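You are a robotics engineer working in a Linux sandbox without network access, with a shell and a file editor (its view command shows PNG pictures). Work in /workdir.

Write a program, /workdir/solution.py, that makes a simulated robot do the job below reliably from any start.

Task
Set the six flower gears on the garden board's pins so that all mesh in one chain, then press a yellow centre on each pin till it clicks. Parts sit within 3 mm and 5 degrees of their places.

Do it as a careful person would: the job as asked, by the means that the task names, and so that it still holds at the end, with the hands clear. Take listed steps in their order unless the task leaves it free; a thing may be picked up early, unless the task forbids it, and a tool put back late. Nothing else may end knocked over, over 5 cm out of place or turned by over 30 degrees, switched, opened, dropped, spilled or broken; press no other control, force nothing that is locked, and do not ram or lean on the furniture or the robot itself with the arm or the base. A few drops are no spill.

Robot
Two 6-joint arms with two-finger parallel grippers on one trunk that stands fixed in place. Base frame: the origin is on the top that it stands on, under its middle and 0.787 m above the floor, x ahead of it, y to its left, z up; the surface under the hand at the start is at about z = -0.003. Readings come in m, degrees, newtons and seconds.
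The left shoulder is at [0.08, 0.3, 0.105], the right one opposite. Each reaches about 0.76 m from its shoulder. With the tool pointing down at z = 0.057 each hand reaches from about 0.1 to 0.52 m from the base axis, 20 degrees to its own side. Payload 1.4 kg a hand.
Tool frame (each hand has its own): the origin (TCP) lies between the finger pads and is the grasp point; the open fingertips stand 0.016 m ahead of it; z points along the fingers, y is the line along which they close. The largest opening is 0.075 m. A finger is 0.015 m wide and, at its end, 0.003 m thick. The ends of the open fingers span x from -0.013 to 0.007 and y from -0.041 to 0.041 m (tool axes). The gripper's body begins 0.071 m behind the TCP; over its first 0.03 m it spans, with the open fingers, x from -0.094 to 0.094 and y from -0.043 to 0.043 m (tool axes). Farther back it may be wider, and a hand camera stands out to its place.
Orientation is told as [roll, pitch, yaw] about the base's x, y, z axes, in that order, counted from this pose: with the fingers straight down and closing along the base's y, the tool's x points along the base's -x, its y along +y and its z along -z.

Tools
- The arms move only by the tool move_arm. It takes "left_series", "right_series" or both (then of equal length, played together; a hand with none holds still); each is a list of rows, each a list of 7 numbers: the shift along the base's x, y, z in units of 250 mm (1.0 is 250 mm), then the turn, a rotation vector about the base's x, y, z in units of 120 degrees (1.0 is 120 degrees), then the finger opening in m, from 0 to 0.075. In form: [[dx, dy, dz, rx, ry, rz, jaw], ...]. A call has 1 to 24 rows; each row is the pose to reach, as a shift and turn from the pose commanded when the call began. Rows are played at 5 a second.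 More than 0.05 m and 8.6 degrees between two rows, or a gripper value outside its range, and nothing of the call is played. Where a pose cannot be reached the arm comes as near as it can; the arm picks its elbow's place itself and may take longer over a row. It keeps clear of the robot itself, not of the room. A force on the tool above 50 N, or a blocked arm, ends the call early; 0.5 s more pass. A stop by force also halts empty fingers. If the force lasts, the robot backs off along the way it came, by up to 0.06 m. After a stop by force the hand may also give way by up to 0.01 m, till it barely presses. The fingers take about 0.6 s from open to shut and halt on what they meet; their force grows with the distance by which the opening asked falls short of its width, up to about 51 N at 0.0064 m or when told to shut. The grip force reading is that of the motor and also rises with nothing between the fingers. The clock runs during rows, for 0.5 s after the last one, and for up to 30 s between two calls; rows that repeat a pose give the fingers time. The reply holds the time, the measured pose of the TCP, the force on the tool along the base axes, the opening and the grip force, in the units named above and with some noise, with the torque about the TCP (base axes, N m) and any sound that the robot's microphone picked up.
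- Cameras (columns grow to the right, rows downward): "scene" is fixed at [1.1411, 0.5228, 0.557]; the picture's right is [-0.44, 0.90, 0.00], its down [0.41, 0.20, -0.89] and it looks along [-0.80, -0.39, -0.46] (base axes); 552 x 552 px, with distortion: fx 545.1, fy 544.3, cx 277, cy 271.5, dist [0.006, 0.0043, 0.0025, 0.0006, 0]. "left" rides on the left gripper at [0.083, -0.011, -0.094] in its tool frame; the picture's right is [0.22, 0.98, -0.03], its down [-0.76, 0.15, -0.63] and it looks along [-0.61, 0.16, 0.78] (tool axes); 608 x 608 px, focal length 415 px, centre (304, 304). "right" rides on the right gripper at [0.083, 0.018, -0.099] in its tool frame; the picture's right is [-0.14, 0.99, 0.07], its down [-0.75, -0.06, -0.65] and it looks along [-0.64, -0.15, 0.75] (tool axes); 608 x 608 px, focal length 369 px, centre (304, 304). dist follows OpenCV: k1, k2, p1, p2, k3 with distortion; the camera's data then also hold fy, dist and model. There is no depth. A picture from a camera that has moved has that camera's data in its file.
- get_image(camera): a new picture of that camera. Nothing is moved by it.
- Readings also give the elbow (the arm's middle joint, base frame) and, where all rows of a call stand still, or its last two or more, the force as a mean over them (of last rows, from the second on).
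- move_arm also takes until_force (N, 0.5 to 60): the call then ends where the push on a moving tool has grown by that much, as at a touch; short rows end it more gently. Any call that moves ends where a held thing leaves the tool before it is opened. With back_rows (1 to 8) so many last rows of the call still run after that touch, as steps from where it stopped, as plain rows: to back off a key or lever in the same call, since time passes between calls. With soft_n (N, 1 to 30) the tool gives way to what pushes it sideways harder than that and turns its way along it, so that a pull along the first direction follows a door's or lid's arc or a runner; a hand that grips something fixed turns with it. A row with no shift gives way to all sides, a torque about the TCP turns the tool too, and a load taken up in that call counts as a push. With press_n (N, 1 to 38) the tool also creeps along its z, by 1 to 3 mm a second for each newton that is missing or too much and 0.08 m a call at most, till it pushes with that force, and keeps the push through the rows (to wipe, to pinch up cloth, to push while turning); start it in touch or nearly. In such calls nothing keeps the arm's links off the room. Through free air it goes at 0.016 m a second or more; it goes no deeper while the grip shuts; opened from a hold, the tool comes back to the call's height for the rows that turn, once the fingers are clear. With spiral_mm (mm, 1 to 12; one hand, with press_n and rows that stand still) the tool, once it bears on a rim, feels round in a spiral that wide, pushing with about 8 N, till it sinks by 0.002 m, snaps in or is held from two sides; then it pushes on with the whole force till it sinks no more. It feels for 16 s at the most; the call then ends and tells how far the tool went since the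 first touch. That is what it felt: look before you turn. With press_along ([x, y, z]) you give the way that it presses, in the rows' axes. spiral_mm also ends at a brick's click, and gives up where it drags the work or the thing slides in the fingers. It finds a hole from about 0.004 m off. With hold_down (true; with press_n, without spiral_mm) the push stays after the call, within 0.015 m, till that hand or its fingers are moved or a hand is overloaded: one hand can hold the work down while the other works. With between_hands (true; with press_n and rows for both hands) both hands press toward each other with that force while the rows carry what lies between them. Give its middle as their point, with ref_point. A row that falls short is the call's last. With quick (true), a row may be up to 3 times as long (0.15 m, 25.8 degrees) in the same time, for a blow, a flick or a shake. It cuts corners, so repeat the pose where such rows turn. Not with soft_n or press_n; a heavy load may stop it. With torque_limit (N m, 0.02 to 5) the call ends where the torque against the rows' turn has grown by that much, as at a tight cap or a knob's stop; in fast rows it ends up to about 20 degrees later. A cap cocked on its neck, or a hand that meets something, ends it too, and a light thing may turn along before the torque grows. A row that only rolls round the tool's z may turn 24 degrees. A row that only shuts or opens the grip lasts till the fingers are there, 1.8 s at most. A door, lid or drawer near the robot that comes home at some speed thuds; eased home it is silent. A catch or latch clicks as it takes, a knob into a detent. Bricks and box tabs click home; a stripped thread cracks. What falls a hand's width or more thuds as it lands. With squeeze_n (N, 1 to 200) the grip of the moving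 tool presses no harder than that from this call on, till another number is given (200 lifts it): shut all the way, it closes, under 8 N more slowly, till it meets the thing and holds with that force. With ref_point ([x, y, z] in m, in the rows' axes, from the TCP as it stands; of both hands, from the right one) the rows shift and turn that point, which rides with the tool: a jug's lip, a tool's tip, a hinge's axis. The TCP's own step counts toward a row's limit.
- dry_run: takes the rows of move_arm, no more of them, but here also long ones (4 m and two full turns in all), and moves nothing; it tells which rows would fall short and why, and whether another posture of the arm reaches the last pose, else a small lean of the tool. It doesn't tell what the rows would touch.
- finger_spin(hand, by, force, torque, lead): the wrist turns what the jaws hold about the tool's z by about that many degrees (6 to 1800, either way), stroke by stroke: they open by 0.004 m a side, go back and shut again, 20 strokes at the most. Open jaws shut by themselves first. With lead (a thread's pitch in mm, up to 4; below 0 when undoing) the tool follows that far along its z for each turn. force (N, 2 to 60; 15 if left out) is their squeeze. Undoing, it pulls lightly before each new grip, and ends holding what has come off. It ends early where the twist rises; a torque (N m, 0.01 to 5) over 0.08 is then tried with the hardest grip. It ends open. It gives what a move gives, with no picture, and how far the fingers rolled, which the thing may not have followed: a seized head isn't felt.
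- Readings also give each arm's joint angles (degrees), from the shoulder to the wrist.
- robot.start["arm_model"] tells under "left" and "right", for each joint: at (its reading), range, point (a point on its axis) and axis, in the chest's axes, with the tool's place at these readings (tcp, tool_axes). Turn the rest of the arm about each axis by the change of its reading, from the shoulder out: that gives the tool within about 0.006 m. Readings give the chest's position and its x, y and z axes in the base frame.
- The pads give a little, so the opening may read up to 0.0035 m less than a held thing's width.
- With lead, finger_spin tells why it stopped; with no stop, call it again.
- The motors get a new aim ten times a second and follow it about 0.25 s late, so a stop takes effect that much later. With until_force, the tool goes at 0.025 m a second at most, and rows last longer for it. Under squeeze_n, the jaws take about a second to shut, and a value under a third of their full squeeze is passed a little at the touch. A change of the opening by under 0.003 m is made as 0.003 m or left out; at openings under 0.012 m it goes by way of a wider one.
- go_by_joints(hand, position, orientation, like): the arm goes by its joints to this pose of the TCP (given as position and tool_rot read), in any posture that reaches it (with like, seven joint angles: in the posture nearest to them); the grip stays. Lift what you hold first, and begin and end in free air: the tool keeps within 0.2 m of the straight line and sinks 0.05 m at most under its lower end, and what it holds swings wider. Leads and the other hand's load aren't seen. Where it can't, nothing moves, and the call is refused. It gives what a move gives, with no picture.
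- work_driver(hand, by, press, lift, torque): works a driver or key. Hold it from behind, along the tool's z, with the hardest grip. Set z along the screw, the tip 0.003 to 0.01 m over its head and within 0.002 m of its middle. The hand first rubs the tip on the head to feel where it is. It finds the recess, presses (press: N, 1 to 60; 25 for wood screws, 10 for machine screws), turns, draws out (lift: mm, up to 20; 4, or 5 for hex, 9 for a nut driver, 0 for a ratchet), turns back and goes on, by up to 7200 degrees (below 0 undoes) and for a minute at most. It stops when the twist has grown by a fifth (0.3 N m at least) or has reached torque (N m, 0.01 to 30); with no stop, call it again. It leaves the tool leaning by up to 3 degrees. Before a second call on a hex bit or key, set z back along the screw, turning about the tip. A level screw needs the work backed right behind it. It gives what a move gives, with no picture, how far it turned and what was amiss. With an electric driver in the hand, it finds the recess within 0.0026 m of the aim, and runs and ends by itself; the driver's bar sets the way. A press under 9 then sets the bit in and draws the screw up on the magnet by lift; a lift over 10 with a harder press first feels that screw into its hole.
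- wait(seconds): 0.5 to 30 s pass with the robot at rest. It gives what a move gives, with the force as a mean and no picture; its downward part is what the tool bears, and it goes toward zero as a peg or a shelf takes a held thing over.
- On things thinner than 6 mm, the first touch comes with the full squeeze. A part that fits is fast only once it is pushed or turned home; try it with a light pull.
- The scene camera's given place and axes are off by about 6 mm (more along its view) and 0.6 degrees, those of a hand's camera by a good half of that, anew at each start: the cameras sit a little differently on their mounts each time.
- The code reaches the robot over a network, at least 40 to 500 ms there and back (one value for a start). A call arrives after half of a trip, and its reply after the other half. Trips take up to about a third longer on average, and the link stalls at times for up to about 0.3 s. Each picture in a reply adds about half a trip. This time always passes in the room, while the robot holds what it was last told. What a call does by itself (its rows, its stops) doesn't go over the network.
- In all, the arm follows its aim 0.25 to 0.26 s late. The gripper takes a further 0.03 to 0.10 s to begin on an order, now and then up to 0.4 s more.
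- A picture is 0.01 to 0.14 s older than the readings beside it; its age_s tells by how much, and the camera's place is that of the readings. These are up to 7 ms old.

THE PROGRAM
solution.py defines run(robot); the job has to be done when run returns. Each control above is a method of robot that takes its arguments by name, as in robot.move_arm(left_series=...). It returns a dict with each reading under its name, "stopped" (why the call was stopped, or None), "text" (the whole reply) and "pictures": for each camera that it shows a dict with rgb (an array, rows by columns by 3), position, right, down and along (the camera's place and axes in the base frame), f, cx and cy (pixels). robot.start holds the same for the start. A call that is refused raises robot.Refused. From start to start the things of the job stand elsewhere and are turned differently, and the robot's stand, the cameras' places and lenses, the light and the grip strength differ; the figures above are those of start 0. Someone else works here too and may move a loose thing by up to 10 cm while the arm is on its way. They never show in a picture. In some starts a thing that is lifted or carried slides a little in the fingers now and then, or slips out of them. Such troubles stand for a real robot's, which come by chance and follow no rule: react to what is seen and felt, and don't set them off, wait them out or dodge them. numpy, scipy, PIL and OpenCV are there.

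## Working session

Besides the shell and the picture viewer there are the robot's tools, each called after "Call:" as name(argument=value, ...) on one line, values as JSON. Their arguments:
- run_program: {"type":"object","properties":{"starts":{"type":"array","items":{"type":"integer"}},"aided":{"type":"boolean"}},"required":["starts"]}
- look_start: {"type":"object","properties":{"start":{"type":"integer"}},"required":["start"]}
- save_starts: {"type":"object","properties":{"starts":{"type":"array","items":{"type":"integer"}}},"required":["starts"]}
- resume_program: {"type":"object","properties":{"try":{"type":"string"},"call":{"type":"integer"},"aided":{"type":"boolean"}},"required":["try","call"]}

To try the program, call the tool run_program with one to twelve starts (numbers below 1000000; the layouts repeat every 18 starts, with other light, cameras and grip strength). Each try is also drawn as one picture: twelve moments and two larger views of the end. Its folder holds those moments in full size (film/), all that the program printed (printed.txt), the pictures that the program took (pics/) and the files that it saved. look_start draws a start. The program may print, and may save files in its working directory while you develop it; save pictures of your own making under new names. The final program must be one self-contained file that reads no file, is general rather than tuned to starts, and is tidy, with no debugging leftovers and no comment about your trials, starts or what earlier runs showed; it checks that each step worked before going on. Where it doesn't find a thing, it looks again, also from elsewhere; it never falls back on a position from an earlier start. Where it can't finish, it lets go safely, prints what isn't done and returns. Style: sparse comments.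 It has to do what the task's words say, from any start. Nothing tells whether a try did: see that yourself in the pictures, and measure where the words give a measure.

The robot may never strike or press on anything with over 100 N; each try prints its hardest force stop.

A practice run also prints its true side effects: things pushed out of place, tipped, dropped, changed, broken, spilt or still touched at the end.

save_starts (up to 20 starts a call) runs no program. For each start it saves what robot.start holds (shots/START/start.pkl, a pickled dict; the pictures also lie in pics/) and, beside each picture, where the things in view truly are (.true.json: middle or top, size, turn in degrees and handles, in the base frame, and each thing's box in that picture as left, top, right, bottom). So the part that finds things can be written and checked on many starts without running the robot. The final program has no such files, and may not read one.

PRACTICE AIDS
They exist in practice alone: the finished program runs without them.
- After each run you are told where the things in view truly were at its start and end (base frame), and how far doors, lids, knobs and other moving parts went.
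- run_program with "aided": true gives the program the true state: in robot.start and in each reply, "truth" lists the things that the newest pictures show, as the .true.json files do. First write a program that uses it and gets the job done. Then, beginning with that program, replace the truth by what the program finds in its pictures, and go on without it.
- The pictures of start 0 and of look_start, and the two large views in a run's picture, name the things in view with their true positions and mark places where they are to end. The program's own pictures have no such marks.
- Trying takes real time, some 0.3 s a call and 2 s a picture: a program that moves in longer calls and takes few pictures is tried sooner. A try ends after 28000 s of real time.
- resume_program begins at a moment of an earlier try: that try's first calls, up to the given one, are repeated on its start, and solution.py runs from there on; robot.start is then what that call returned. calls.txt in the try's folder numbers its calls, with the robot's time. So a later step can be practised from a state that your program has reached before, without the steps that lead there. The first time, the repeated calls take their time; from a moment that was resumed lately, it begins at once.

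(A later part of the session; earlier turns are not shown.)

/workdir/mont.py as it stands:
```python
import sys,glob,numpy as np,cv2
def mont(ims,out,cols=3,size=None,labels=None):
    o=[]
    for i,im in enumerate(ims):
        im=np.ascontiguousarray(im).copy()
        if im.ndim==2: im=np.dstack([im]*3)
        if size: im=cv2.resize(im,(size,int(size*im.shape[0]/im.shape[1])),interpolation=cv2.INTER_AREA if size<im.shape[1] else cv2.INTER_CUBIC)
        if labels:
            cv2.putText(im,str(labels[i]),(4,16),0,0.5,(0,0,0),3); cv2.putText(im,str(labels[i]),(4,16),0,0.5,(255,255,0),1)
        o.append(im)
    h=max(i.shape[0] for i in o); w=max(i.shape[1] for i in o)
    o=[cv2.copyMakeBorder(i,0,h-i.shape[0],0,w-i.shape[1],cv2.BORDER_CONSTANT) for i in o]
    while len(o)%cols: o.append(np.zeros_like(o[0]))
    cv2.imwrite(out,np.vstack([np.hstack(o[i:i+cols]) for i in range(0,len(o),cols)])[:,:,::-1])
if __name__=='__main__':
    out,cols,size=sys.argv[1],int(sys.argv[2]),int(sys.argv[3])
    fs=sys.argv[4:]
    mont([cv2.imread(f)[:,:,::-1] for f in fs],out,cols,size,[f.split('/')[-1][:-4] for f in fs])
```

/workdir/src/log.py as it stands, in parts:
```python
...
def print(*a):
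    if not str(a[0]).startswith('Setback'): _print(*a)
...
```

Call:
run_program(starts=[163,164,165,166,167,168,169,170,171,172,173,174])

```text
start 163: the program ran to its end; ended at 655 s after 352 calls; force stops 0; side effects: none; picture: runs/036_start163/film.png
truly, at the start (base frame, m): garden board middle [0.462, 0.067, 0.024], turned -1.0 degrees; red flower gear middle [0.448, 0.444, 0.017], turned -26.0 degrees; blue flower gear middle [0.531, -0.078, 0.006], turned 12.0 degrees; orange flower gear middle [0.433, -0.286, 0.011], turned -19.0 degrees; white flower gear middle [0.424, 0.306, 0.011], turned -62.0 degrees; pink flower gear middle [0.361, 0.443, 0.011], turned -35.0 degrees; purple flower gear middle [0.32, -0.275, 0.011], turned 92.0 degrees; flower centre middle [0.427, 0.356, 0.009], turned -151.0 degrees; flower centre middle [0.342, 0.556, 0.005], turned 120.0 degrees; flower centre middle [0.324, 0.344, 0.009], turned -165.0 degrees; flower centre middle [0.361, -0.221, 0.009], turned 71.0 degrees; flower centre middle [0.379, -0.168, 0.009], turned -50.0 degrees; flower centre middle [0.334, -0.13, 0.009], turned 173.0 degrees; activity tray middle [0.374, -0.228, 0.002], turned -93.0 degrees; activity tray middle [0.394, 0.387, 0.002], turned -90.0 degrees; toothpaste tube middle [0.198, 0.149, 0.067], turned -132.0 degrees
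truly, at the end (base frame, m): garden board middle [0.462, 0.067, 0.024], turned -1.0 degrees; red flower gear middle [0.372, 0.096, 0.036], turned -29.0 degrees; blue flower gear middle [0.417, 0.057, 0.03], turned 29.0 degrees; orange flower gear middle [0.456, 0.09, 0.03], turned -23.0 degrees; white flower gear middle [0.488, 0.057, 0.03], turned -58.0 degrees; pink flower gear middle [0.524, 0.08, 0.03], turned -97.0 degrees; purple flower gear middle [0.557, 0.033, 0.03], turned 116.0 degrees; flower centre middle [0.524, 0.081, 0.049], turned 175.0 degrees; flower centre middle [0.372, 0.097, 0.049], turned 43.0 degrees; flower centre middle [0.456, 0.09, 0.049], turned 166.0 degrees; flower centre middle [0.556, 0.033, 0.049], turned 81.0 degrees; flower centre middle [0.488, 0.056, 0.049], turned -37.0 degrees; flower centre middle [0.417, 0.057, 0.049], turned -128.0 degrees; activity tray middle [0.394, 0.387, 0.002], turned -90.0 degrees; activity tray middle [0.374, -0.228, 0.002], turned -93.0 degrees; toothpaste tube middle [0.198, 0.149, 0.067], turned -132.0 degrees

start 164: the program ran to its end; ended at 649 s after 342 calls; force stops 0; side effects: none; picture: runs/036_start164/film.png
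truly, at the start (base frame, m): garden board middle [0.25, 0.193, 0.026], turned -92.0 degrees; red flower gear middle [0.342, 0.527, 0.018], turned 104.0 degrees; blue flower gear middle [0.323, -0.05, 0.014], turned 125.0 degrees; orange flower gear middle [0.333, -0.199, 0.011], turned -17.0 degrees; white flower gear middle [0.366, 0.439, 0.011], turned 72.0 degrees; pink flower gear middle [0.239, 0.52, 0.011], turned -91.0 degrees; purple flower gear middle [0.217, -0.192, 0.011], turned 94.0 degrees; flower centre middle [0.249, 0.443, 0.009], turned -177.0 degrees; flower centre middle [0.222, 0.661, 0.004], turned 164.0 degrees; flower centre middle [0.177, 0.429, 0.009], turned 136.0 degrees; flower centre middle [0.429, 0.108, 0.004], turned 111.0 degrees; flower centre middle [0.324, -0.122, 0.009], turned 118.0 degrees; flower centre middle [0.182, -0.115, 0.009], turned 96.0 degrees; activity tray middle [0.284, 0.491, 0.001], turned -92.0 degrees; activity tray middle [0.27, -0.142, 0.001], turned -91.0 degrees; purple pyjama top middle [0.397, -0.513, -0.003], its own corners (two of the hem, then the upper outer ends) [[0.14, -0.328, -0.003], [0.136, -0.692, -0.002], [0.521, -0.789, -0.002], [0.527, -0.24, -0.002]], the middle of its top edge [0.621, -0.515, -0.003], 100% lying open
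truly, at the end (base frame, m): garden board middle [0.25, 0.193, 0.026], turned -92.0 degrees; red flower gear middle [0.285, 0.294, 0.039], turned 3.0 degrees; blue flower gear middle [0.239, 0.243, 0.033], turned 139.0 degrees; orange flower gear middle [0.277, 0.199, 0.033], turned 18.0 degrees; white flower gear middle [0.239, 0.163, 0.033], turned 14.0 degrees; pink flower gear middle [0.265, 0.122, 0.033], turned -141.0 degrees; purple flower gear middle [0.211, 0.086, 0.033], turned 146.0 degrees; flower centre middle [0.239, 0.164, 0.054], turned 106.0 degrees; flower centre middle [0.24, 0.243, 0.054], turned 100.0 degrees; flower centre middle [0.277, 0.199, 0.054], turned 95.0 degrees; flower centre middle [0.285, 0.294, 0.054], turned 138.0 degrees; flower centre middle [0.211, 0.086, 0.054], turned 146.0 degrees; flower centre middle [0.266, 0.122, 0.054], turned 123.0 degrees; activity tray middle [0.284, 0.491, 0.001], turned -92.0 degrees; purple pyjama top middle [0.397, -0.513, -0.003], its own corners (two of the hem, then the upper outer ends) [[0.14, -0.328, -0.003], [0.136, -0.692, -0.002], [0.521, -0.789, -0.002], [0.527, -0.24, -0.002]], the middle of its top edge [0.621, -0.515, -0.003], 100% lying open; activity tray middle [0.271, -0.142, 0.001], turned -91.0 degrees
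Setback: the left hand was stopped: stopped in row 5 (left hand): the held thing left the tool; the commanded pose is now the measured one.
The yellow centre has slipped out of the fingers.

start 165: the program ran to its end; ended at 576 s after 331 calls; force stops 0; side effects: none; picture: runs/036_start165/film.png
truly, at the start (base frame, m): garden board middle [0.39, 0.228, 0.021], turned 8.0 degrees; red flower gear middle [0.381, 0.547, 0.014], turned 162.0 degrees; blue flower gear middle [0.28, 0.513, 0.008], turned 87.0 degrees; orange flower gear middle [0.409, -0.225, 0.008], turned -15.0 degrees; white flower gear middle [0.373, 0.442, 0.008], turned -32.0 degrees; pink flower gear middle [0.405, -0.1, 0.008], turned -73.0 degrees; purple flower gear middle [0.289, -0.222, 0.008], turned 96.0 degrees; flower centre middle [0.454, 0.412, 0.006], turned -58.0 degrees; flower centre middle [0.285, 0.405, 0.006], turned 54.0 degrees; flower centre middle [0.306, 0.447, 0.006], turned -17.0 degrees; flower centre middle [0.327, -0.121, 0.006], turned 106.0 degrees; flower centre middle [0.328, -0.013, 0.002], turned -95.0 degrees; flower centre middle [0.289, -0.162, 0.006], turned 62.0 degrees; activity tray middle [0.333, 0.475, -0.001], turned -81.0 degrees; seeds tin middle [0.074, 0.496, 0.051], turned 172.0 degrees; activity tray middle [0.343, -0.169, -0.001], turned -89.0 degrees
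truly, at the end (base frame, m): garden board middle [0.39, 0.228, 0.021], turned 8.0 degrees; red flower gear middle [0.294, 0.244, 0.033], turned 126.0 degrees; blue flower gear middle [0.346, 0.211, 0.027], turned 58.0 degrees; orange flower gear middle [0.38, 0.251, 0.027], turned 28.0 degrees; white flower gear middle [0.418, 0.222, 0.027], turned -23.0 degrees; pink flower gear middle [0.451, 0.253, 0.027], turned -41.0 degrees; purple flower gear middle [0.491, 0.209, 0.027], turned 141.0 degrees; flower centre middle [0.346, 0.211, 0.046], turned -80.0 degrees; flower centre middle [0.451, 0.253, 0.046], turned 16.0 degrees; flower centre middle [0.491, 0.209, 0.046], turned -54.0 degrees; flower centre middle [0.38, 0.251, 0.046], turned 163.0 degrees; flower centre middle [0.294, 0.244, 0.046], turned -27.0 degrees; flower centre middle [0.418, 0.222, 0.046], turned 116.0 degrees; activity tray middle [0.333, 0.475, -0.001], turned -81.0 degrees; seeds tin middle [0.074, 0.496, 0.051], turned 172.0 degrees; purple pyjama top middle [0.525, -0.499, -0.004], its own corners (two of the hem, then the upper outer ends) [[0.249, -0.341, -0.005], [0.283, -0.705, -0.003], [0.677, -0.76, -0.003], [0.625, -0.214, -0.003]], the middle of its top edge [0.748, -0.478, -0.005], 100% lying open

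start 166: the program ran to its end; ended at 694 s after 341 calls; force stops 0; side effects: none; picture: runs/036_start166/film.png
truly, at the start (base frame, m): garden board middle [0.296, -0.028, 0.021], turned 79.0 degrees; red flower gear middle [0.21, -0.362, 0.014], turned -153.0 degrees; blue flower gear middle [0.3, 0.234, 0.007], turned -119.0 degrees; orange flower gear middle [0.353, 0.348, 0.007], turned 150.0 degrees; white flower gear middle [0.208, -0.228, 0.007], turned 89.0 degrees; pink flower gear middle [0.305, -0.332, 0.007], turned -149.0 degrees; purple flower gear middle [0.462, 0.315, 0.007], turned -99.0 degrees; flower centre middle [0.229, -0.473, 0.0], turned -124.0 degrees; flower centre middle [0.297, -0.271, 0.005], turned -64.0 degrees; flower centre middle [0.351, -0.289, 0.005], turned 101.0 degrees; flower centre middle [0.403, 0.264, 0.005], turned 36.0 degrees; flower centre middle [0.36, 0.191, 0.005], turned 150.0 degrees; flower centre middle [0.448, 0.185, 0.005], turned 138.0 degrees; activity tray middle [0.4, 0.28, -0.002], turned 76.0 degrees; activity tray middle [0.255, -0.329, -0.002], turned 77.0 degrees; model tower middle [0.643, 0.426, 0.077], turned -131.0 degrees
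truly, at the end (base frame, m): garden board middle [0.296, -0.028, 0.021], turned 79.0 degrees; red flower gear middle [0.245, -0.123, 0.033], turned -122.0 degrees; blue flower gear middle [0.298, -0.08, 0.027], turned 172.0 degrees; orange flower gear middle [0.268, -0.031, 0.027], turned 94.0 degrees; white flower gear middle [0.311, -0.001, 0.027], turned -167.0 degrees; pink flower gear middle [0.291, 0.045, 0.027], turned -73.0 degrees; purple flower gear middle [0.351, 0.072, 0.027], turned -143.0 degrees; flower centre middle [0.245, -0.124, 0.047], turned -27.0 degrees; flower centre middle [0.268, -0.03, 0.047], turned -15.0 degrees; flower centre middle [0.298, -0.08, 0.047], turned 139.0 degrees; flower centre middle [0.291, 0.045, 0.047], turned 0.0 degrees; flower centre middle [0.351, 0.073, 0.047], turned -147.0 degrees; flower centre middle [0.312, 0.0, 0.047], turned 98.0 degrees; activity tray middle [0.255, -0.329, -0.002], turned 77.0 degrees; activity tray middle [0.4, 0.28, -0.002], turned 76.0 degrees; purple pyjama top middle [0.363, 0.657, -0.006], its own corners (two of the hem, then the upper outer ends) [[0.57, 0.417, -0.006], [0.66, 0.77, -0.005], [0.307, 0.954, -0.005], [0.173, 0.422, -0.005]], the middle of its top edge [0.146, 0.712, -0.006], 100% lying open

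start 167: the program ran to its end; ended at 630 s after 320 calls; force stops 0; side effects: none; picture: runs/036_start167/film.png
truly, at the start (base frame, m): garden board middle [0.245, 0.297, 0.023], turned -70.0 degrees; red flower gear middle [0.203, 0.671, 0.017], turned -113.0 degrees; blue flower gear middle [0.331, 0.031, 0.011], turned 132.0 degrees; orange flower gear middle [0.105, 0.628, 0.011], turned -118.0 degrees; white flower gear middle [0.259, 0.573, 0.011], turned 178.0 degrees; pink flower gear middle [0.38, -0.045, 0.011], turned 39.0 degrees; purple flower gear middle [0.28, -0.093, 0.011], turned 159.0 degrees; flower centre middle [0.172, 0.578, 0.009], turned -144.0 degrees; flower centre middle [0.132, 0.572, 0.009], turned 84.0 degrees; flower centre middle [0.245, 0.513, 0.009], turned -47.0 degrees; flower centre middle [0.285, 0.002, 0.009], turned -17.0 degrees; flower centre middle [0.25, 0.027, 0.009], turned 26.0 degrees; flower centre middle [0.236, -0.002, 0.009], turned 6.0 degrees; purple pyjama top middle [0.519, -0.381, -0.002], its own corners (two of the hem, then the upper outer ends) [[0.227, -0.258, -0.002], [0.305, -0.615, -0.001], [0.702, -0.622, -0.001], [0.585, -0.086, -0.001]], the middle of its top edge [0.738, -0.333, -0.002], 100% lying open; activity tray middle [0.307, -0.026, 0.002], turned -77.0 degrees; activity tray middle [0.181, 0.607, 0.002], turned -84.0 degrees
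truly, at the end (base frame, m): garden board middle [0.245, 0.297, 0.023], turned -70.0 degrees; red flower gear middle [0.239, 0.403, 0.036], turned -128.0 degrees; blue flower gear middle [0.216, 0.339, 0.03], turned 153.0 degrees; orange flower gear middle [0.267, 0.313, 0.03], turned -163.0 degrees; white flower gear middle [0.245, 0.266, 0.03], turned 120.0 degrees; pink flower gear middle [0.285, 0.238, 0.03], turned 113.0 degrees; purple flower gear middle [0.249, 0.185, 0.03], turned -171.0 degrees; flower centre middle [0.245, 0.266, 0.048], turned 131.0 degrees; flower centre middle [0.248, 0.185, 0.048], turned -13.0 degrees; flower centre middle [0.239, 0.402, 0.048], turned -116.0 degrees; flower centre middle [0.216, 0.339, 0.048], turned 63.0 degrees; flower centre middle [0.285, 0.238, 0.048], turned 89.0 degrees; flower centre middle [0.267, 0.313, 0.048], turned 73.0 degrees; purple pyjama top middle [0.519, -0.381, -0.002], its own corners (two of the hem, then the upper outer ends) [[0.227, -0.258, -0.002], [0.305, -0.615, -0.001], [0.702, -0.622, -0.001], [0.585, -0.086, -0.001]], the middle of its top edge [0.738, -0.333, -0.002], 100% lying open; activity tray middle [0.182, 0.606, 0.002], turned -84.0 degrees

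start 168: the program ran to its end; ended at 621 s after 357 calls; force stops 0; side effects: none; picture: runs/036_start168/film.png
truly, at the start (base frame, m): garden board middle [0.46, -0.055, 0.02], turned -177.0 degrees; red flower gear middle [0.414, 0.358, 0.018], turned -151.0 degrees; blue flower gear middle [0.395, -0.314, 0.006], turned -11.0 degrees; orange flower gear middle [0.394, -0.421, 0.006], turned -20.0 degrees; white flower gear middle [0.479, 0.242, 0.012], turned -146.0 degrees; pink flower gear middle [0.277, 0.311, 0.006], turned -111.0 degrees; purple flower gear middle [0.289, -0.41, 0.006], turned 91.0 degrees; flower centre middle [0.331, 0.228, 0.004], turned 130.0 degrees; flower centre middle [0.294, 0.176, 0.004], turned 137.0 degrees; flower centre middle [0.298, 0.215, 0.004], turned -73.0 degrees; flower centre middle [0.327, -0.321, 0.004], turned -32.0 degrees; flower centre middle [0.468, -0.329, -0.001], turned 149.0 degrees; flower centre middle [0.272, -0.321, 0.004], turned -51.0 degrees; activity tray middle [0.357, 0.278, -0.003], turned -69.0 degrees; activity tray middle [0.339, -0.367, -0.003], turned -94.0 degrees; folded pyjama top middle [0.62, 0.132, -0.181]
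truly, at the end (base frame, m): garden board middle [0.46, -0.055, 0.02], turned -177.0 degrees; red flower gear middle [0.564, -0.081, 0.034], turned 140.0 degrees; blue flower gear middle [0.509, -0.041, 0.027], turned 23.0 degrees; orange flower gear middle [0.469, -0.081, 0.027], turned 18.0 degrees; white flower gear middle [0.43, -0.046, 0.027], turned 160.0 degrees; pink flower gear middle [0.39, -0.076, 0.027], turned -166.0 degrees; purple flower gear middle [0.351, -0.025, 0.027], turned 166.0 degrees; flower centre middle [0.43, -0.046, 0.048], turned 43.0 degrees; flower centre middle [0.351, -0.025, 0.048], turned 65.0 degrees; flower centre middle [0.51, -0.04, 0.048], turned -112.0 degrees; flower centre middle [0.391, -0.077, 0.048], turned 1.0 degrees; flower centre middle [0.564, -0.081, 0.048], turned 138.0 degrees; flower centre middle [0.469, -0.081, 0.048], turned -18.0 degrees; activity tray middle [0.337, -0.367, -0.003], turned -93.0 degrees; activity tray middle [0.357, 0.278, -0.003], turned -69.0 degrees; purple pyjama top middle [0.484, -0.718, -0.007], its own corners (two of the hem, then the upper outer ends) [[0.227, -0.532, -0.008], [0.222, -0.896, -0.007], [0.607, -0.994, -0.007], [0.615, -0.445, -0.007]], the middle of its top edge [0.708, -0.721, -0.008], 100% lying open
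Setback: the yellow centre isn't where it was.

start 169: the program ran to its end; ended at 554 s after 347 calls; force stops 0; side effects: none; picture: runs/036_start169/film.png
truly, at the start (base frame, m): garden board middle [0.386, 0.062, 0.026], turned 7.0 degrees; red flower gear middle [0.303, 0.47, 0.019], turned -71.0 degrees; blue flower gear middle [0.381, -0.143, 0.013], turned 81.0 degrees; orange flower gear middle [0.416, -0.217, 0.013], turned 10.0 degrees; white flower gear middle [0.315, 0.344, 0.013], turned 12.0 degrees; pink flower gear middle [0.185, 0.432, 0.013], turned -68.0 degrees; purple flower gear middle [0.301, -0.292, 0.013], turned -62.0 degrees; flower centre middle [0.168, 0.37, 0.011], turned -179.0 degrees; flower centre middle [0.265, 0.325, 0.011], turned 119.0 degrees; flower centre middle [0.192, 0.34, 0.011], turned 11.0 degrees; flower centre middle [0.338, -0.208, 0.011], turned -28.0 degrees; flower centre middle [0.325, -0.143, 0.011], turned 149.0 degrees; flower centre middle [0.266, -0.199, 0.011], turned -46.0 degrees; activity tray middle [0.345, -0.233, 0.004], turned -81.0 degrees; seeds tin middle [0.559, 0.398, 0.055], turned 20.0 degrees; activity tray middle [0.254, 0.412, 0.004], turned -82.0 degrees
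truly, at the end (base frame, m): garden board middle [0.386, 0.062, 0.026], turned 7.0 degrees; red flower gear middle [0.291, 0.079, 0.038], turned 159.0 degrees; blue flower gear middle [0.343, 0.046, 0.032], turned 109.0 degrees; orange flower gear middle [0.376, 0.084, 0.032], turned 14.0 degrees; white flower gear middle [0.414, 0.056, 0.032], turned 41.0 degrees; pink flower gear middle [0.447, 0.085, 0.032], turned 173.0 degrees; purple flower gear middle [0.487, 0.041, 0.032], turned -30.0 degrees; flower centre middle [0.447, 0.085, 0.05], turned 70.0 degrees; flower centre middle [0.414, 0.055, 0.05], turned 78.0 degrees; flower centre middle [0.377, 0.084, 0.05], turned -85.0 degrees; flower centre middle [0.342, 0.045, 0.05], turned 9.0 degrees; flower centre middle [0.291, 0.079, 0.05], turned 124.0 degrees; flower centre middle [0.486, 0.041, 0.05], turned -11.0 degrees; activity tray middle [0.253, 0.412, 0.004], turned -82.0 degrees; model tower middle [0.499, 0.544, 0.083], turned -9.0 degrees; activity tray middle [0.343, -0.23, 0.004], turned -80.0 degrees

start 170: the program ran to its end; ended at 577 s after 355 calls; force stops 0; side effects: none; picture: runs/036_start170/film.png
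truly, at the start (base frame, m): garden board middle [0.457, 0.129, 0.025], turned 173.0 degrees; red flower gear middle [0.594, 0.526, 0.019], turned -140.0 degrees; blue flower gear middle [0.471, -0.135, 0.012], turned 23.0 degrees; orange flower gear middle [0.428, -0.244, 0.012], turned -25.0 degrees; white flower gear middle [0.576, 0.432, 0.012], turned 131.0 degrees; pink flower gear middle [0.45, 0.533, 0.012], turned -178.0 degrees; purple flower gear middle [0.307, -0.22, 0.012], turned 86.0 degrees; flower centre middle [0.494, 0.387, 0.011], turned 28.0 degrees; flower centre middle [0.531, 0.362, 0.011], turned -38.0 degrees; flower centre middle [0.474, 0.433, 0.011], turned 155.0 degrees; flower centre middle [0.414, -0.127, 0.011], turned -43.0 degrees; flower centre middle [0.406, -0.072, 0.011], turned 38.0 degrees; flower centre middle [0.317, -0.16, 0.011], turned -140.0 degrees; activity tray middle [0.37, -0.175, 0.004], turned -99.0 degrees; activity tray middle [0.511, 0.458, 0.004], turned -99.0 degrees; shampoo bottle middle [0.224, 0.122, 0.083], turned -28.0 degrees
truly, at the end (base frame, m): garden board middle [0.457, 0.129, 0.025], turned 173.0 degrees; red flower gear middle [0.548, 0.088, 0.037], turned 175.0 degrees; blue flower gear middle [0.505, 0.134, 0.031], turned 85.0 degrees; orange flower gear middle [0.461, 0.104, 0.031], turned 39.0 degrees; white flower gear middle [0.432, 0.142, 0.031], turned 150.0 degrees; pink flower gear middle [0.39, 0.12, 0.031], turned 152.0 degrees; purple flower gear middle [0.362, 0.174, 0.031], turned 130.0 degrees; flower centre middle [0.362, 0.174, 0.05], turned -9.0 degrees; flower centre middle [0.431, 0.142, 0.05], turned -75.0 degrees; flower centre middle [0.505, 0.135, 0.05],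 turned 117.0 degrees; flower centre middle [0.391, 0.12, 0.05], turned -21.0 degrees; flower centre middle [0.548, 0.089, 0.05], turned 118.0 degrees; flower centre middle [0.461, 0.104, 0.05], turned -101.0 degrees; purple pyjama top middle [0.436, -0.559, 0.0], its own corners (two of the hem, then the upper outer ends) [[0.216, -0.331, -0.001], [0.147, -0.69, 0.0], [0.509, -0.853, 0.0], [0.613, -0.314, 0.0]], the middle of its top edge [0.656, -0.602, -0.001], 100% lying open; activity tray middle [0.511, 0.458, 0.004], turned -99.0 degrees; shampoo bottle middle [0.224, 0.122, 0.083], turned -28.0 degrees

start 171: the program ran to its end; ended at 623 s after 336 calls; force stops 0; side effects: none; picture: runs/036_start171/film.png
truly, at the start (base frame, m): garden board middle [0.432, 0.104, 0.027], turned -11.0 degrees; red flower gear middle [0.445, 0.47, 0.02], turned 163.0 degrees; blue flower gear middle [0.311, 0.542, 0.013], turned -59.0 degrees; orange flower gear middle [0.386, -0.223, 0.013], turned -27.0 degrees; white flower gear middle [0.416, 0.363, 0.013], turned -122.0 degrees; pink flower gear middle [0.412, -0.108, 0.013], turned -125.0 degrees; purple flower gear middle [0.293, -0.188, 0.013], turned 150.0 degrees; flower centre middle [0.348, 0.428, 0.011], turned -37.0 degrees; flower centre middle [0.273, 0.409, 0.011], turned 53.0 degrees; flower centre middle [0.269, 0.473, 0.011], turned 30.0 degrees; flower centre middle [0.304, -0.127, 0.011], turned -168.0 degrees; flower centre middle [0.345, -0.149, 0.011], turned 140.0 degrees; flower centre middle [0.334, -0.086, 0.011], turned -123.0 degrees; activity tray middle [0.336, -0.158, 0.004], turned -101.0 degrees; activity tray middle [0.366, 0.461, 0.004], turned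 -104.0 degrees; purple pyjama top middle [0.456, -0.54, 0.0], its own corners (two of the hem, then the upper outer ends) [[0.202, -0.35, -0.001], [0.191, -0.714, 0.0], [0.574, -0.818, 0.0], [0.591, -0.269, 0.0]], the middle of its top edge [0.68, -0.547, -0.001], 100% lying open
truly, at the end (base frame, m): garden board middle [0.432, 0.104, 0.027], turned -11.0 degrees; red flower gear middle [0.342, 0.152, 0.04], turned 116.0 degrees; blue flower gear middle [0.383, 0.101, 0.033], turned -85.0 degrees; orange flower gear middle [0.43, 0.129, 0.033], turned 52.0 degrees; white flower gear middle [0.458, 0.088, 0.033], turned -151.0 degrees; pink flower gear middle [0.501, 0.106, 0.033], turned -111.0 degrees; purple flower gear middle [0.526, 0.05, 0.033], turned -172.0 degrees; flower centre middle [0.342, 0.153, 0.053], turned -94.0 degrees; flower centre middle [0.458, 0.088, 0.053], turned -5.0 degrees; flower centre middle [0.501, 0.107, 0.053], turned 19.0 degrees; flower centre middle [0.43, 0.13, 0.053], turned -133.0 degrees; flower centre middle [0.526, 0.05, 0.053], turned 172.0 degrees; flower centre middle [0.383, 0.102, 0.053], turned -108.0 degrees; activity tray middle [0.366, 0.461, 0.004], turned -104.0 degrees; seeds tin middle [0.15, 0.57, 0.054], turned 67.0 degrees; purple pyjama top middle [0.456, -0.54, 0.0], its own corners (two of the hem, then the upper outer ends) [[0.202, -0.35, -0.001], [0.191, -0.714, 0.0], [0.574, -0.818, 0.0], [0.591, -0.269, 0.0]], the middle of its top edge [0.68, -0.547, -0.001], 100% lying open

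start 172: the program ran to its end; ended at 535 s after 334 calls; force stops 0; side effects: none; picture: runs/036_start172/film.png
truly, at the start (base frame, m): garden board middle [0.449, 0.168, 0.023], turned -171.0 degrees; red flower gear middle [0.269, -0.2, 0.016], turned -58.0 degrees; blue flower gear middle [0.381, -0.091, 0.01], turned -3.0 degrees; orange flower gear middle [0.381, -0.206, 0.01], turned 17.0 degrees; white flower gear middle [0.479, 0.328, 0.014], turned 110.0 degrees; pink flower gear middle [0.358, 0.526, 0.01], turned 130.0 degrees; purple flower gear middle [0.482, 0.476, 0.01], turned 85.0 degrees; flower centre middle [0.351, 0.429, 0.008], turned 97.0 degrees; flower centre middle [0.422, 0.389, 0.008], turned -27.0 degrees; flower centre middle [0.299, 0.385, 0.008], turned 116.0 degrees; flower centre middle [0.344, -0.136, 0.008], turned 157.0 degrees; flower centre middle [0.258, -0.127, 0.008], turned 150.0 degrees; flower centre middle [0.253, -0.048, 0.008], turned 160.0 degrees; activity tray middle [0.423, 0.448, 0.0], turned -103.0 degrees; activity tray middle [0.318, -0.164, 0.0], turned -98.0 degrees; purple pyjama top middle [0.381, -0.576, -0.003], its own corners (two of the hem, then the upper outer ends) [[0.156, -0.352, -0.004], [0.094, -0.711, -0.003], [0.46, -0.868, -0.003], [0.553, -0.327, -0.003]], the middle of its top edge [0.602, -0.614, -0.004], 100% lying open
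truly, at the end (base frame, m): garden board middle [0.449, 0.168, 0.023], turned -171.0 degrees; red flower gear middle [0.548, 0.155, 0.036], turned -10.0 degrees; blue flower gear middle [0.494, 0.187, 0.029], turned 63.0 degrees; orange flower gear middle [0.461, 0.145, 0.029], turned 57.0 degrees; white flower gear middle [0.42, 0.173, 0.029], turned 118.0 degrees; pink flower gear middle [0.388, 0.141, 0.029], turned 72.0 degrees; purple flower gear middle [0.345, 0.184, 0.029], turned 42.0 degrees; flower centre middle [0.388, 0.141, 0.049], turned 47.0 degrees; flower centre middle [0.549, 0.155, 0.049], turned -65.0 degrees; flower centre middle [0.345, 0.185, 0.049], turned 110.0 degrees; flower centre middle [0.421, 0.174, 0.049], turned -164.0 degrees; flower centre middle [0.494, 0.187, 0.049], turned -155.0 degrees; flower centre middle [0.461, 0.145, 0.049], turned -116.0 degrees; activity tray middle [0.423, 0.448, 0.0], turned -103.0 degrees; purple pyjama top middle [0.381, -0.576, -0.003], its own corners (two of the hem, then the upper outer ends) [[0.156, -0.352, -0.004], [0.094, -0.711, -0.003], [0.46, -0.868, -0.003], [0.553, -0.327, -0.003]], the middle of its top edge [0.602, -0.614, -0.004], 100% lying open; activity tray middle [0.318, -0.164, 0.0], turned -98.0 degrees

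start 173: the program ran to its end; ended at 639 s after 336 calls; force stops 0; side effects: none; picture: runs/036_start173/film.png
truly, at the start (base frame, m): garden board middle [0.44, -0.002, 0.024], turned -150.0 degrees; red flower gear middle [0.397, 0.347, 0.018], turned -179.0 degrees; blue flower gear middle [0.501, -0.197, 0.019], turned -76.0 degrees; orange flower gear middle [0.473, -0.37, 0.012], turned -10.0 degrees; white flower gear middle [0.393, 0.235, 0.012], turned -21.0 degrees; pink flower gear middle [0.243, 0.371, 0.012], turned 159.0 degrees; purple flower gear middle [0.355, -0.378, 0.012], turned 101.0 degrees; flower centre middle [0.261, 0.255, 0.01], turned 9.0 degrees; flower centre middle [0.471, 0.161, 0.004], turned -78.0 degrees; flower centre middle [0.32, 0.454, 0.004], turned -93.0 degrees; flower centre middle [0.409, -0.265, 0.01], turned 2.0 degrees; flower centre middle [0.396, -0.221, 0.01], turned 101.0 degrees; flower centre middle [0.339, -0.218, 0.01], turned -15.0 degrees; activity tray middle [0.403, -0.32, 0.003], turned -84.0 degrees; activity tray middle [0.334, 0.302, 0.003], turned -84.0 degrees; seeds tin middle [0.593, 0.252, 0.054], turned 116.0 degrees
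truly, at the end (base frame, m): garden board middle [0.44, -0.002, 0.024], turned -150.0 degrees; red flower gear middle [0.542, 0.021, 0.036], turned 124.0 degrees; blue flower gear middle [0.476, 0.033, 0.03], turned -62.0 degrees; orange flower gear middle [0.459, -0.02, 0.03], turned 49.0 degrees; white flower gear middle [0.41, -0.007, 0.03], turned -89.0 degrees; pink flower gear middle [0.389, -0.05, 0.03], turned 96.0 degrees; purple flower gear middle [0.332, -0.024, 0.03], turned 163.0 degrees; flower centre middle [0.41, -0.007, 0.049], turned -21.0 degrees; flower centre middle [0.542, 0.022, 0.049], turned -93.0 degrees; flower centre middle [0.477, 0.033, 0.049], turned -154.0 degrees; flower centre middle [0.332, -0.024, 0.049], turned 47.0 degrees; flower centre middle [0.39, -0.051, 0.049], turned 43.0 degrees; flower centre middle [0.459, -0.02, 0.049], turned -73.0 degrees; activity tray middle [0.334, 0.302, 0.003], turned -84.0 degrees; activity tray middle [0.403, -0.32, 0.003], turned -84.0 degrees; seeds tin middle [0.593, 0.252, 0.054], turned 116.0 degrees

start 174: the program ran to its end; ended at 540 s after 320 calls; force stops 0; side effects: none; picture: runs/036_start174/film.png
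truly, at the start (base frame, m): garden board middle [0.265, 0.125, 0.02], turned -85.0 degrees; red flower gear middle [0.312, 0.499, 0.013], turned -100.0 degrees; blue flower gear middle [0.334, -0.15, 0.007], turned 165.0 degrees; orange flower gear middle [0.36, -0.26, 0.007], turned -8.0 degrees; white flower gear middle [0.337, 0.349, 0.011], turned 72.0 degrees; pink flower gear middle [0.182, 0.496, 0.007], turned 52.0 degrees; purple flower gear middle [0.247, -0.27, 0.007], turned 103.0 degrees; flower centre middle [0.381, 0.598, 0.0], turned -144.0 degrees; flower centre middle [0.225, 0.448, 0.005], turned -19.0 degrees; flower centre middle [0.252, 0.347, 0.005], turned -91.0 degrees; flower centre middle [0.263, -0.162, 0.005], turned -102.0 degrees; flower centre middle [0.387, -0.04, 0.0], turned 26.0 degrees; flower centre middle [0.242, -0.062, 0.0], turned 2.0 degrees; activity tray middle [0.292, -0.214, -0.002], turned -82.0 degrees; activity tray middle [0.255, 0.44, -0.002], turned -85.0 degrees; purple pyjama top middle [0.439, -0.56, -0.006], its own corners (two of the hem, then the upper outer ends) [[0.167, -0.396, -0.007], [0.192, -0.76, -0.005], [0.584, -0.825, -0.006], [0.547, -0.278, -0.006]], the middle of its top edge [0.662, -0.545, -0.007], 100% lying open
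truly, at the end (base frame, m): garden board middle [0.265, 0.125, 0.02], turned -85.0 degrees; red flower gear middle [0.287, 0.223, 0.032], turned -173.0 degrees; blue flower gear middle [0.25, 0.171, 0.026], turned -104.0 degrees; orange flower gear middle [0.289, 0.134, 0.026], turned 52.0 degrees; white flower gear middle [0.257, 0.097, 0.026], turned 25.0 degrees; pink flower gear middle [0.287, 0.061, 0.026], turned -72.0 degrees; purple flower gear middle [0.24, 0.023, 0.026], turned 153.0 degrees; flower centre middle [0.289, 0.134, 0.045], turned 116.0 degrees; flower centre middle [0.24, 0.023, 0.045], turned -81.0 degrees; flower centre middle [0.287, 0.223, 0.045], turned 61.0 degrees; flower centre middle [0.25, 0.171, 0.045], turned 38.0 degrees; activity tray middle [0.255, 0.44, -0.002], turned -85.0 degrees; shampoo bottle middle [0.524, 0.58, 0.077], turned 160.0 degrees; purple pyjama top middle [0.439, -0.56, -0.006], its own corners (two of the hem, then the upper outer ends) [[0.167, -0.396, -0.007], [0.192, -0.76, -0.005], [0.584, -0.825, -0.006], [0.547, -0.278, -0.006]], the middle of its top edge [0.662, -0.545, -0.007], 100% lying open; activity tray middle [0.292, -0.214, -0.002], turned -82.0 degrees
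```

View /workdir/runs/036_start174/film.png

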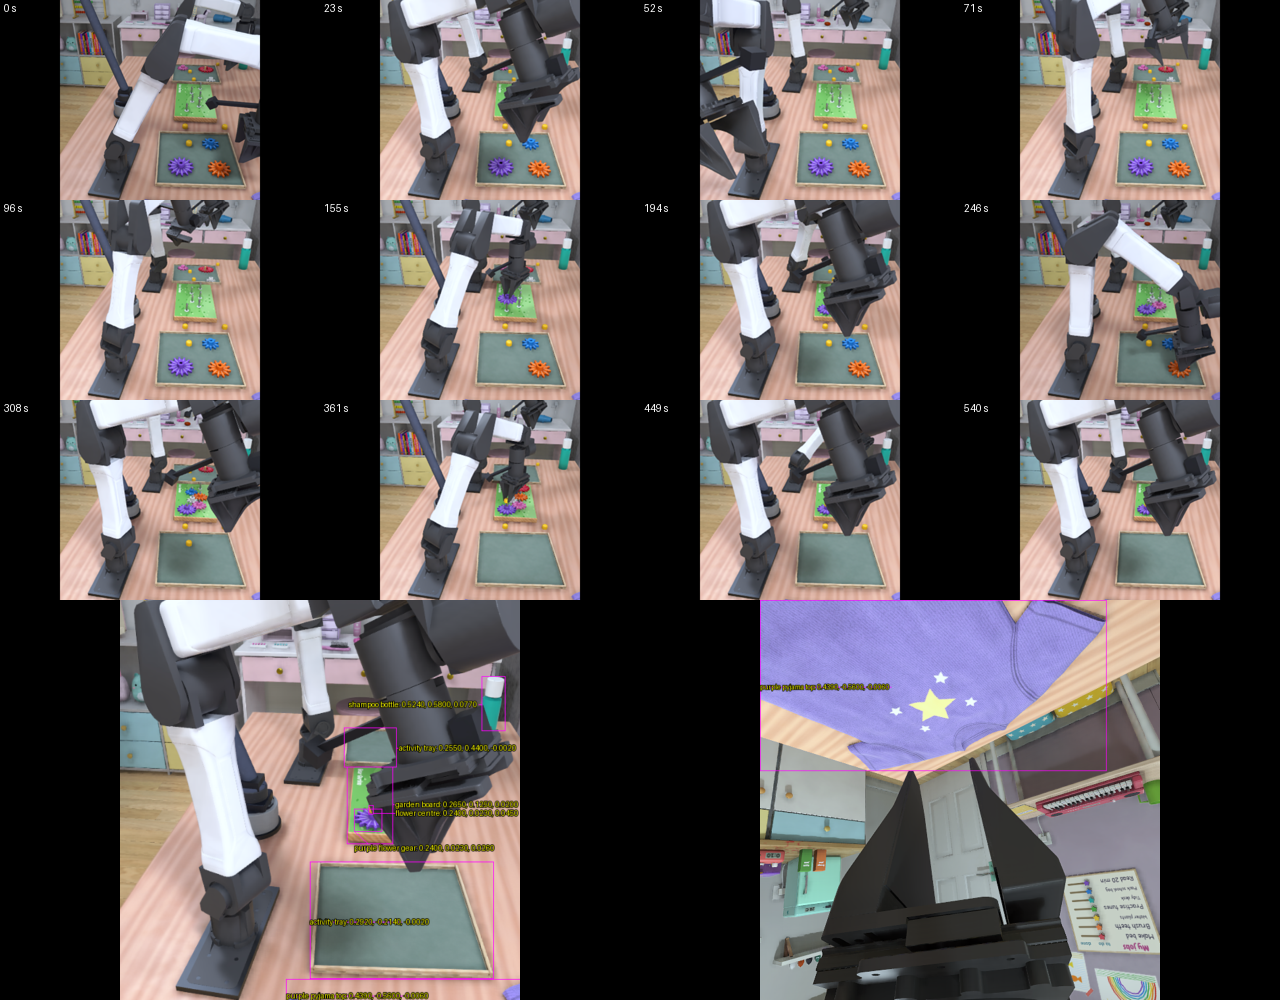

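```bash
cd /workdir; ls runs/036_start174 runs/036_start174/film; cat runs/036_start174/printed.txt; tail -8 runs/036_start174/calls.txt | cut -c1-200; grep -c -i snap runs/036_start174/calls.txt; cat t75.py
```

```text
runs/036_start174:
calls.txt
film
film.png
pics
printed.txt
solution.py

runs/036_start174/film:
00_0s.png
01_23s.png
02_52s.png
03_71s.png
04_96s.png
05_155s.png
06_194s.png
07_246s.png
08_308s.png
09_361s.png
10_449s.png
11_540s.png
313 529.7 s move_arm
314 529.9 s get_image
315 531.7 s move_arm
316 533.1 s move_arm
317 534.8 s move_arm
318 536.1 s move_arm
319 537.5 s move_arm
320 540.4 s move_arm
0
import json,glob,sys,cv2,numpy as np
from mont import mont
r=sys.argv[1]; F=sorted(glob.glob(f'runs/{r}/pics/*.json'))
if len(sys.argv)==2 or sys.argv[2]=='l':
    for i,f in enumerate(F):
        if i>=int(sys.argv[3]): print(i,f.split('/')[-1][:-5],np.round(json.load(open(f))['position'],2).tolist(),end=' | ')
else:
    I=[int(a) for a in sys.argv[2:]]
    mont([cv2.resize(cv2.imread(F[i][:-5]+'.png')[100:400,100:400,::-1],(340,340)) for i in I],'v/a.png',4,None,[str(i) for i in I])
```

```bash
cd /workdir && python - <<'E'
import glob,cv2,numpy as np
F=sorted(glob.glob('runs/036_start174/pics/*.png'))
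print(F[-4:])
cv2.imwrite('v/a.png',np.hstack([cv2.resize(cv2.imread(f),(500,500)) for f in F[-3::2]]))
E
```

```text
['runs/036_start174/pics/348_left.png', 'runs/036_start174/pics/350_left.png', 'runs/036_start174/pics/353_left.png', 'runs/036_start174/pics/355_left.png']
```

View /workdir/v/a.png

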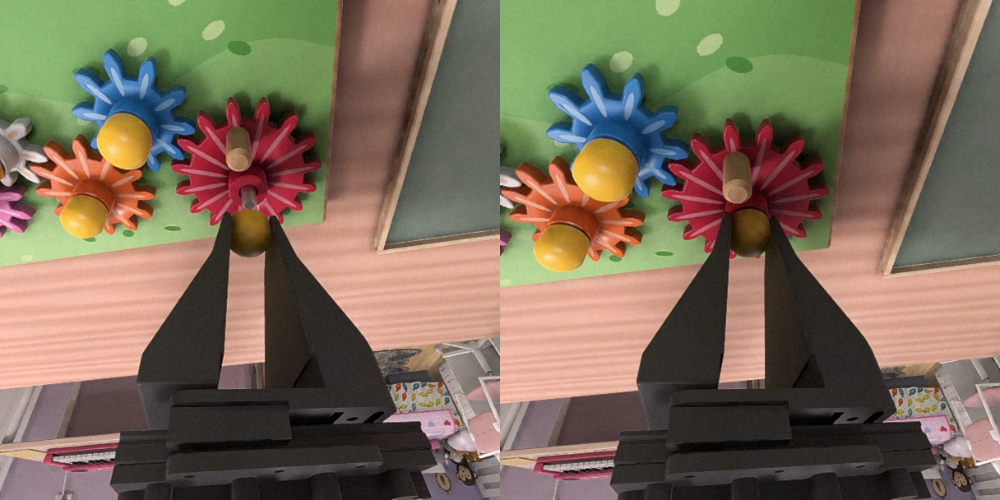

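```bash
cd /workdir && python - <<'E'
import glob,cv2,numpy as np
F=sorted(glob.glob('runs/036_start174/pics/*.png'))
print(F[-15],F[-9])
cv2.imwrite('v/a.png',np.hstack([cv2.resize(cv2.imread(f),(500,500)) for f in (F[-15],F[-9])]))
E
```

```text
runs/036_start174/pics/309_left.png runs/036_start174/pics/330_left.png
```

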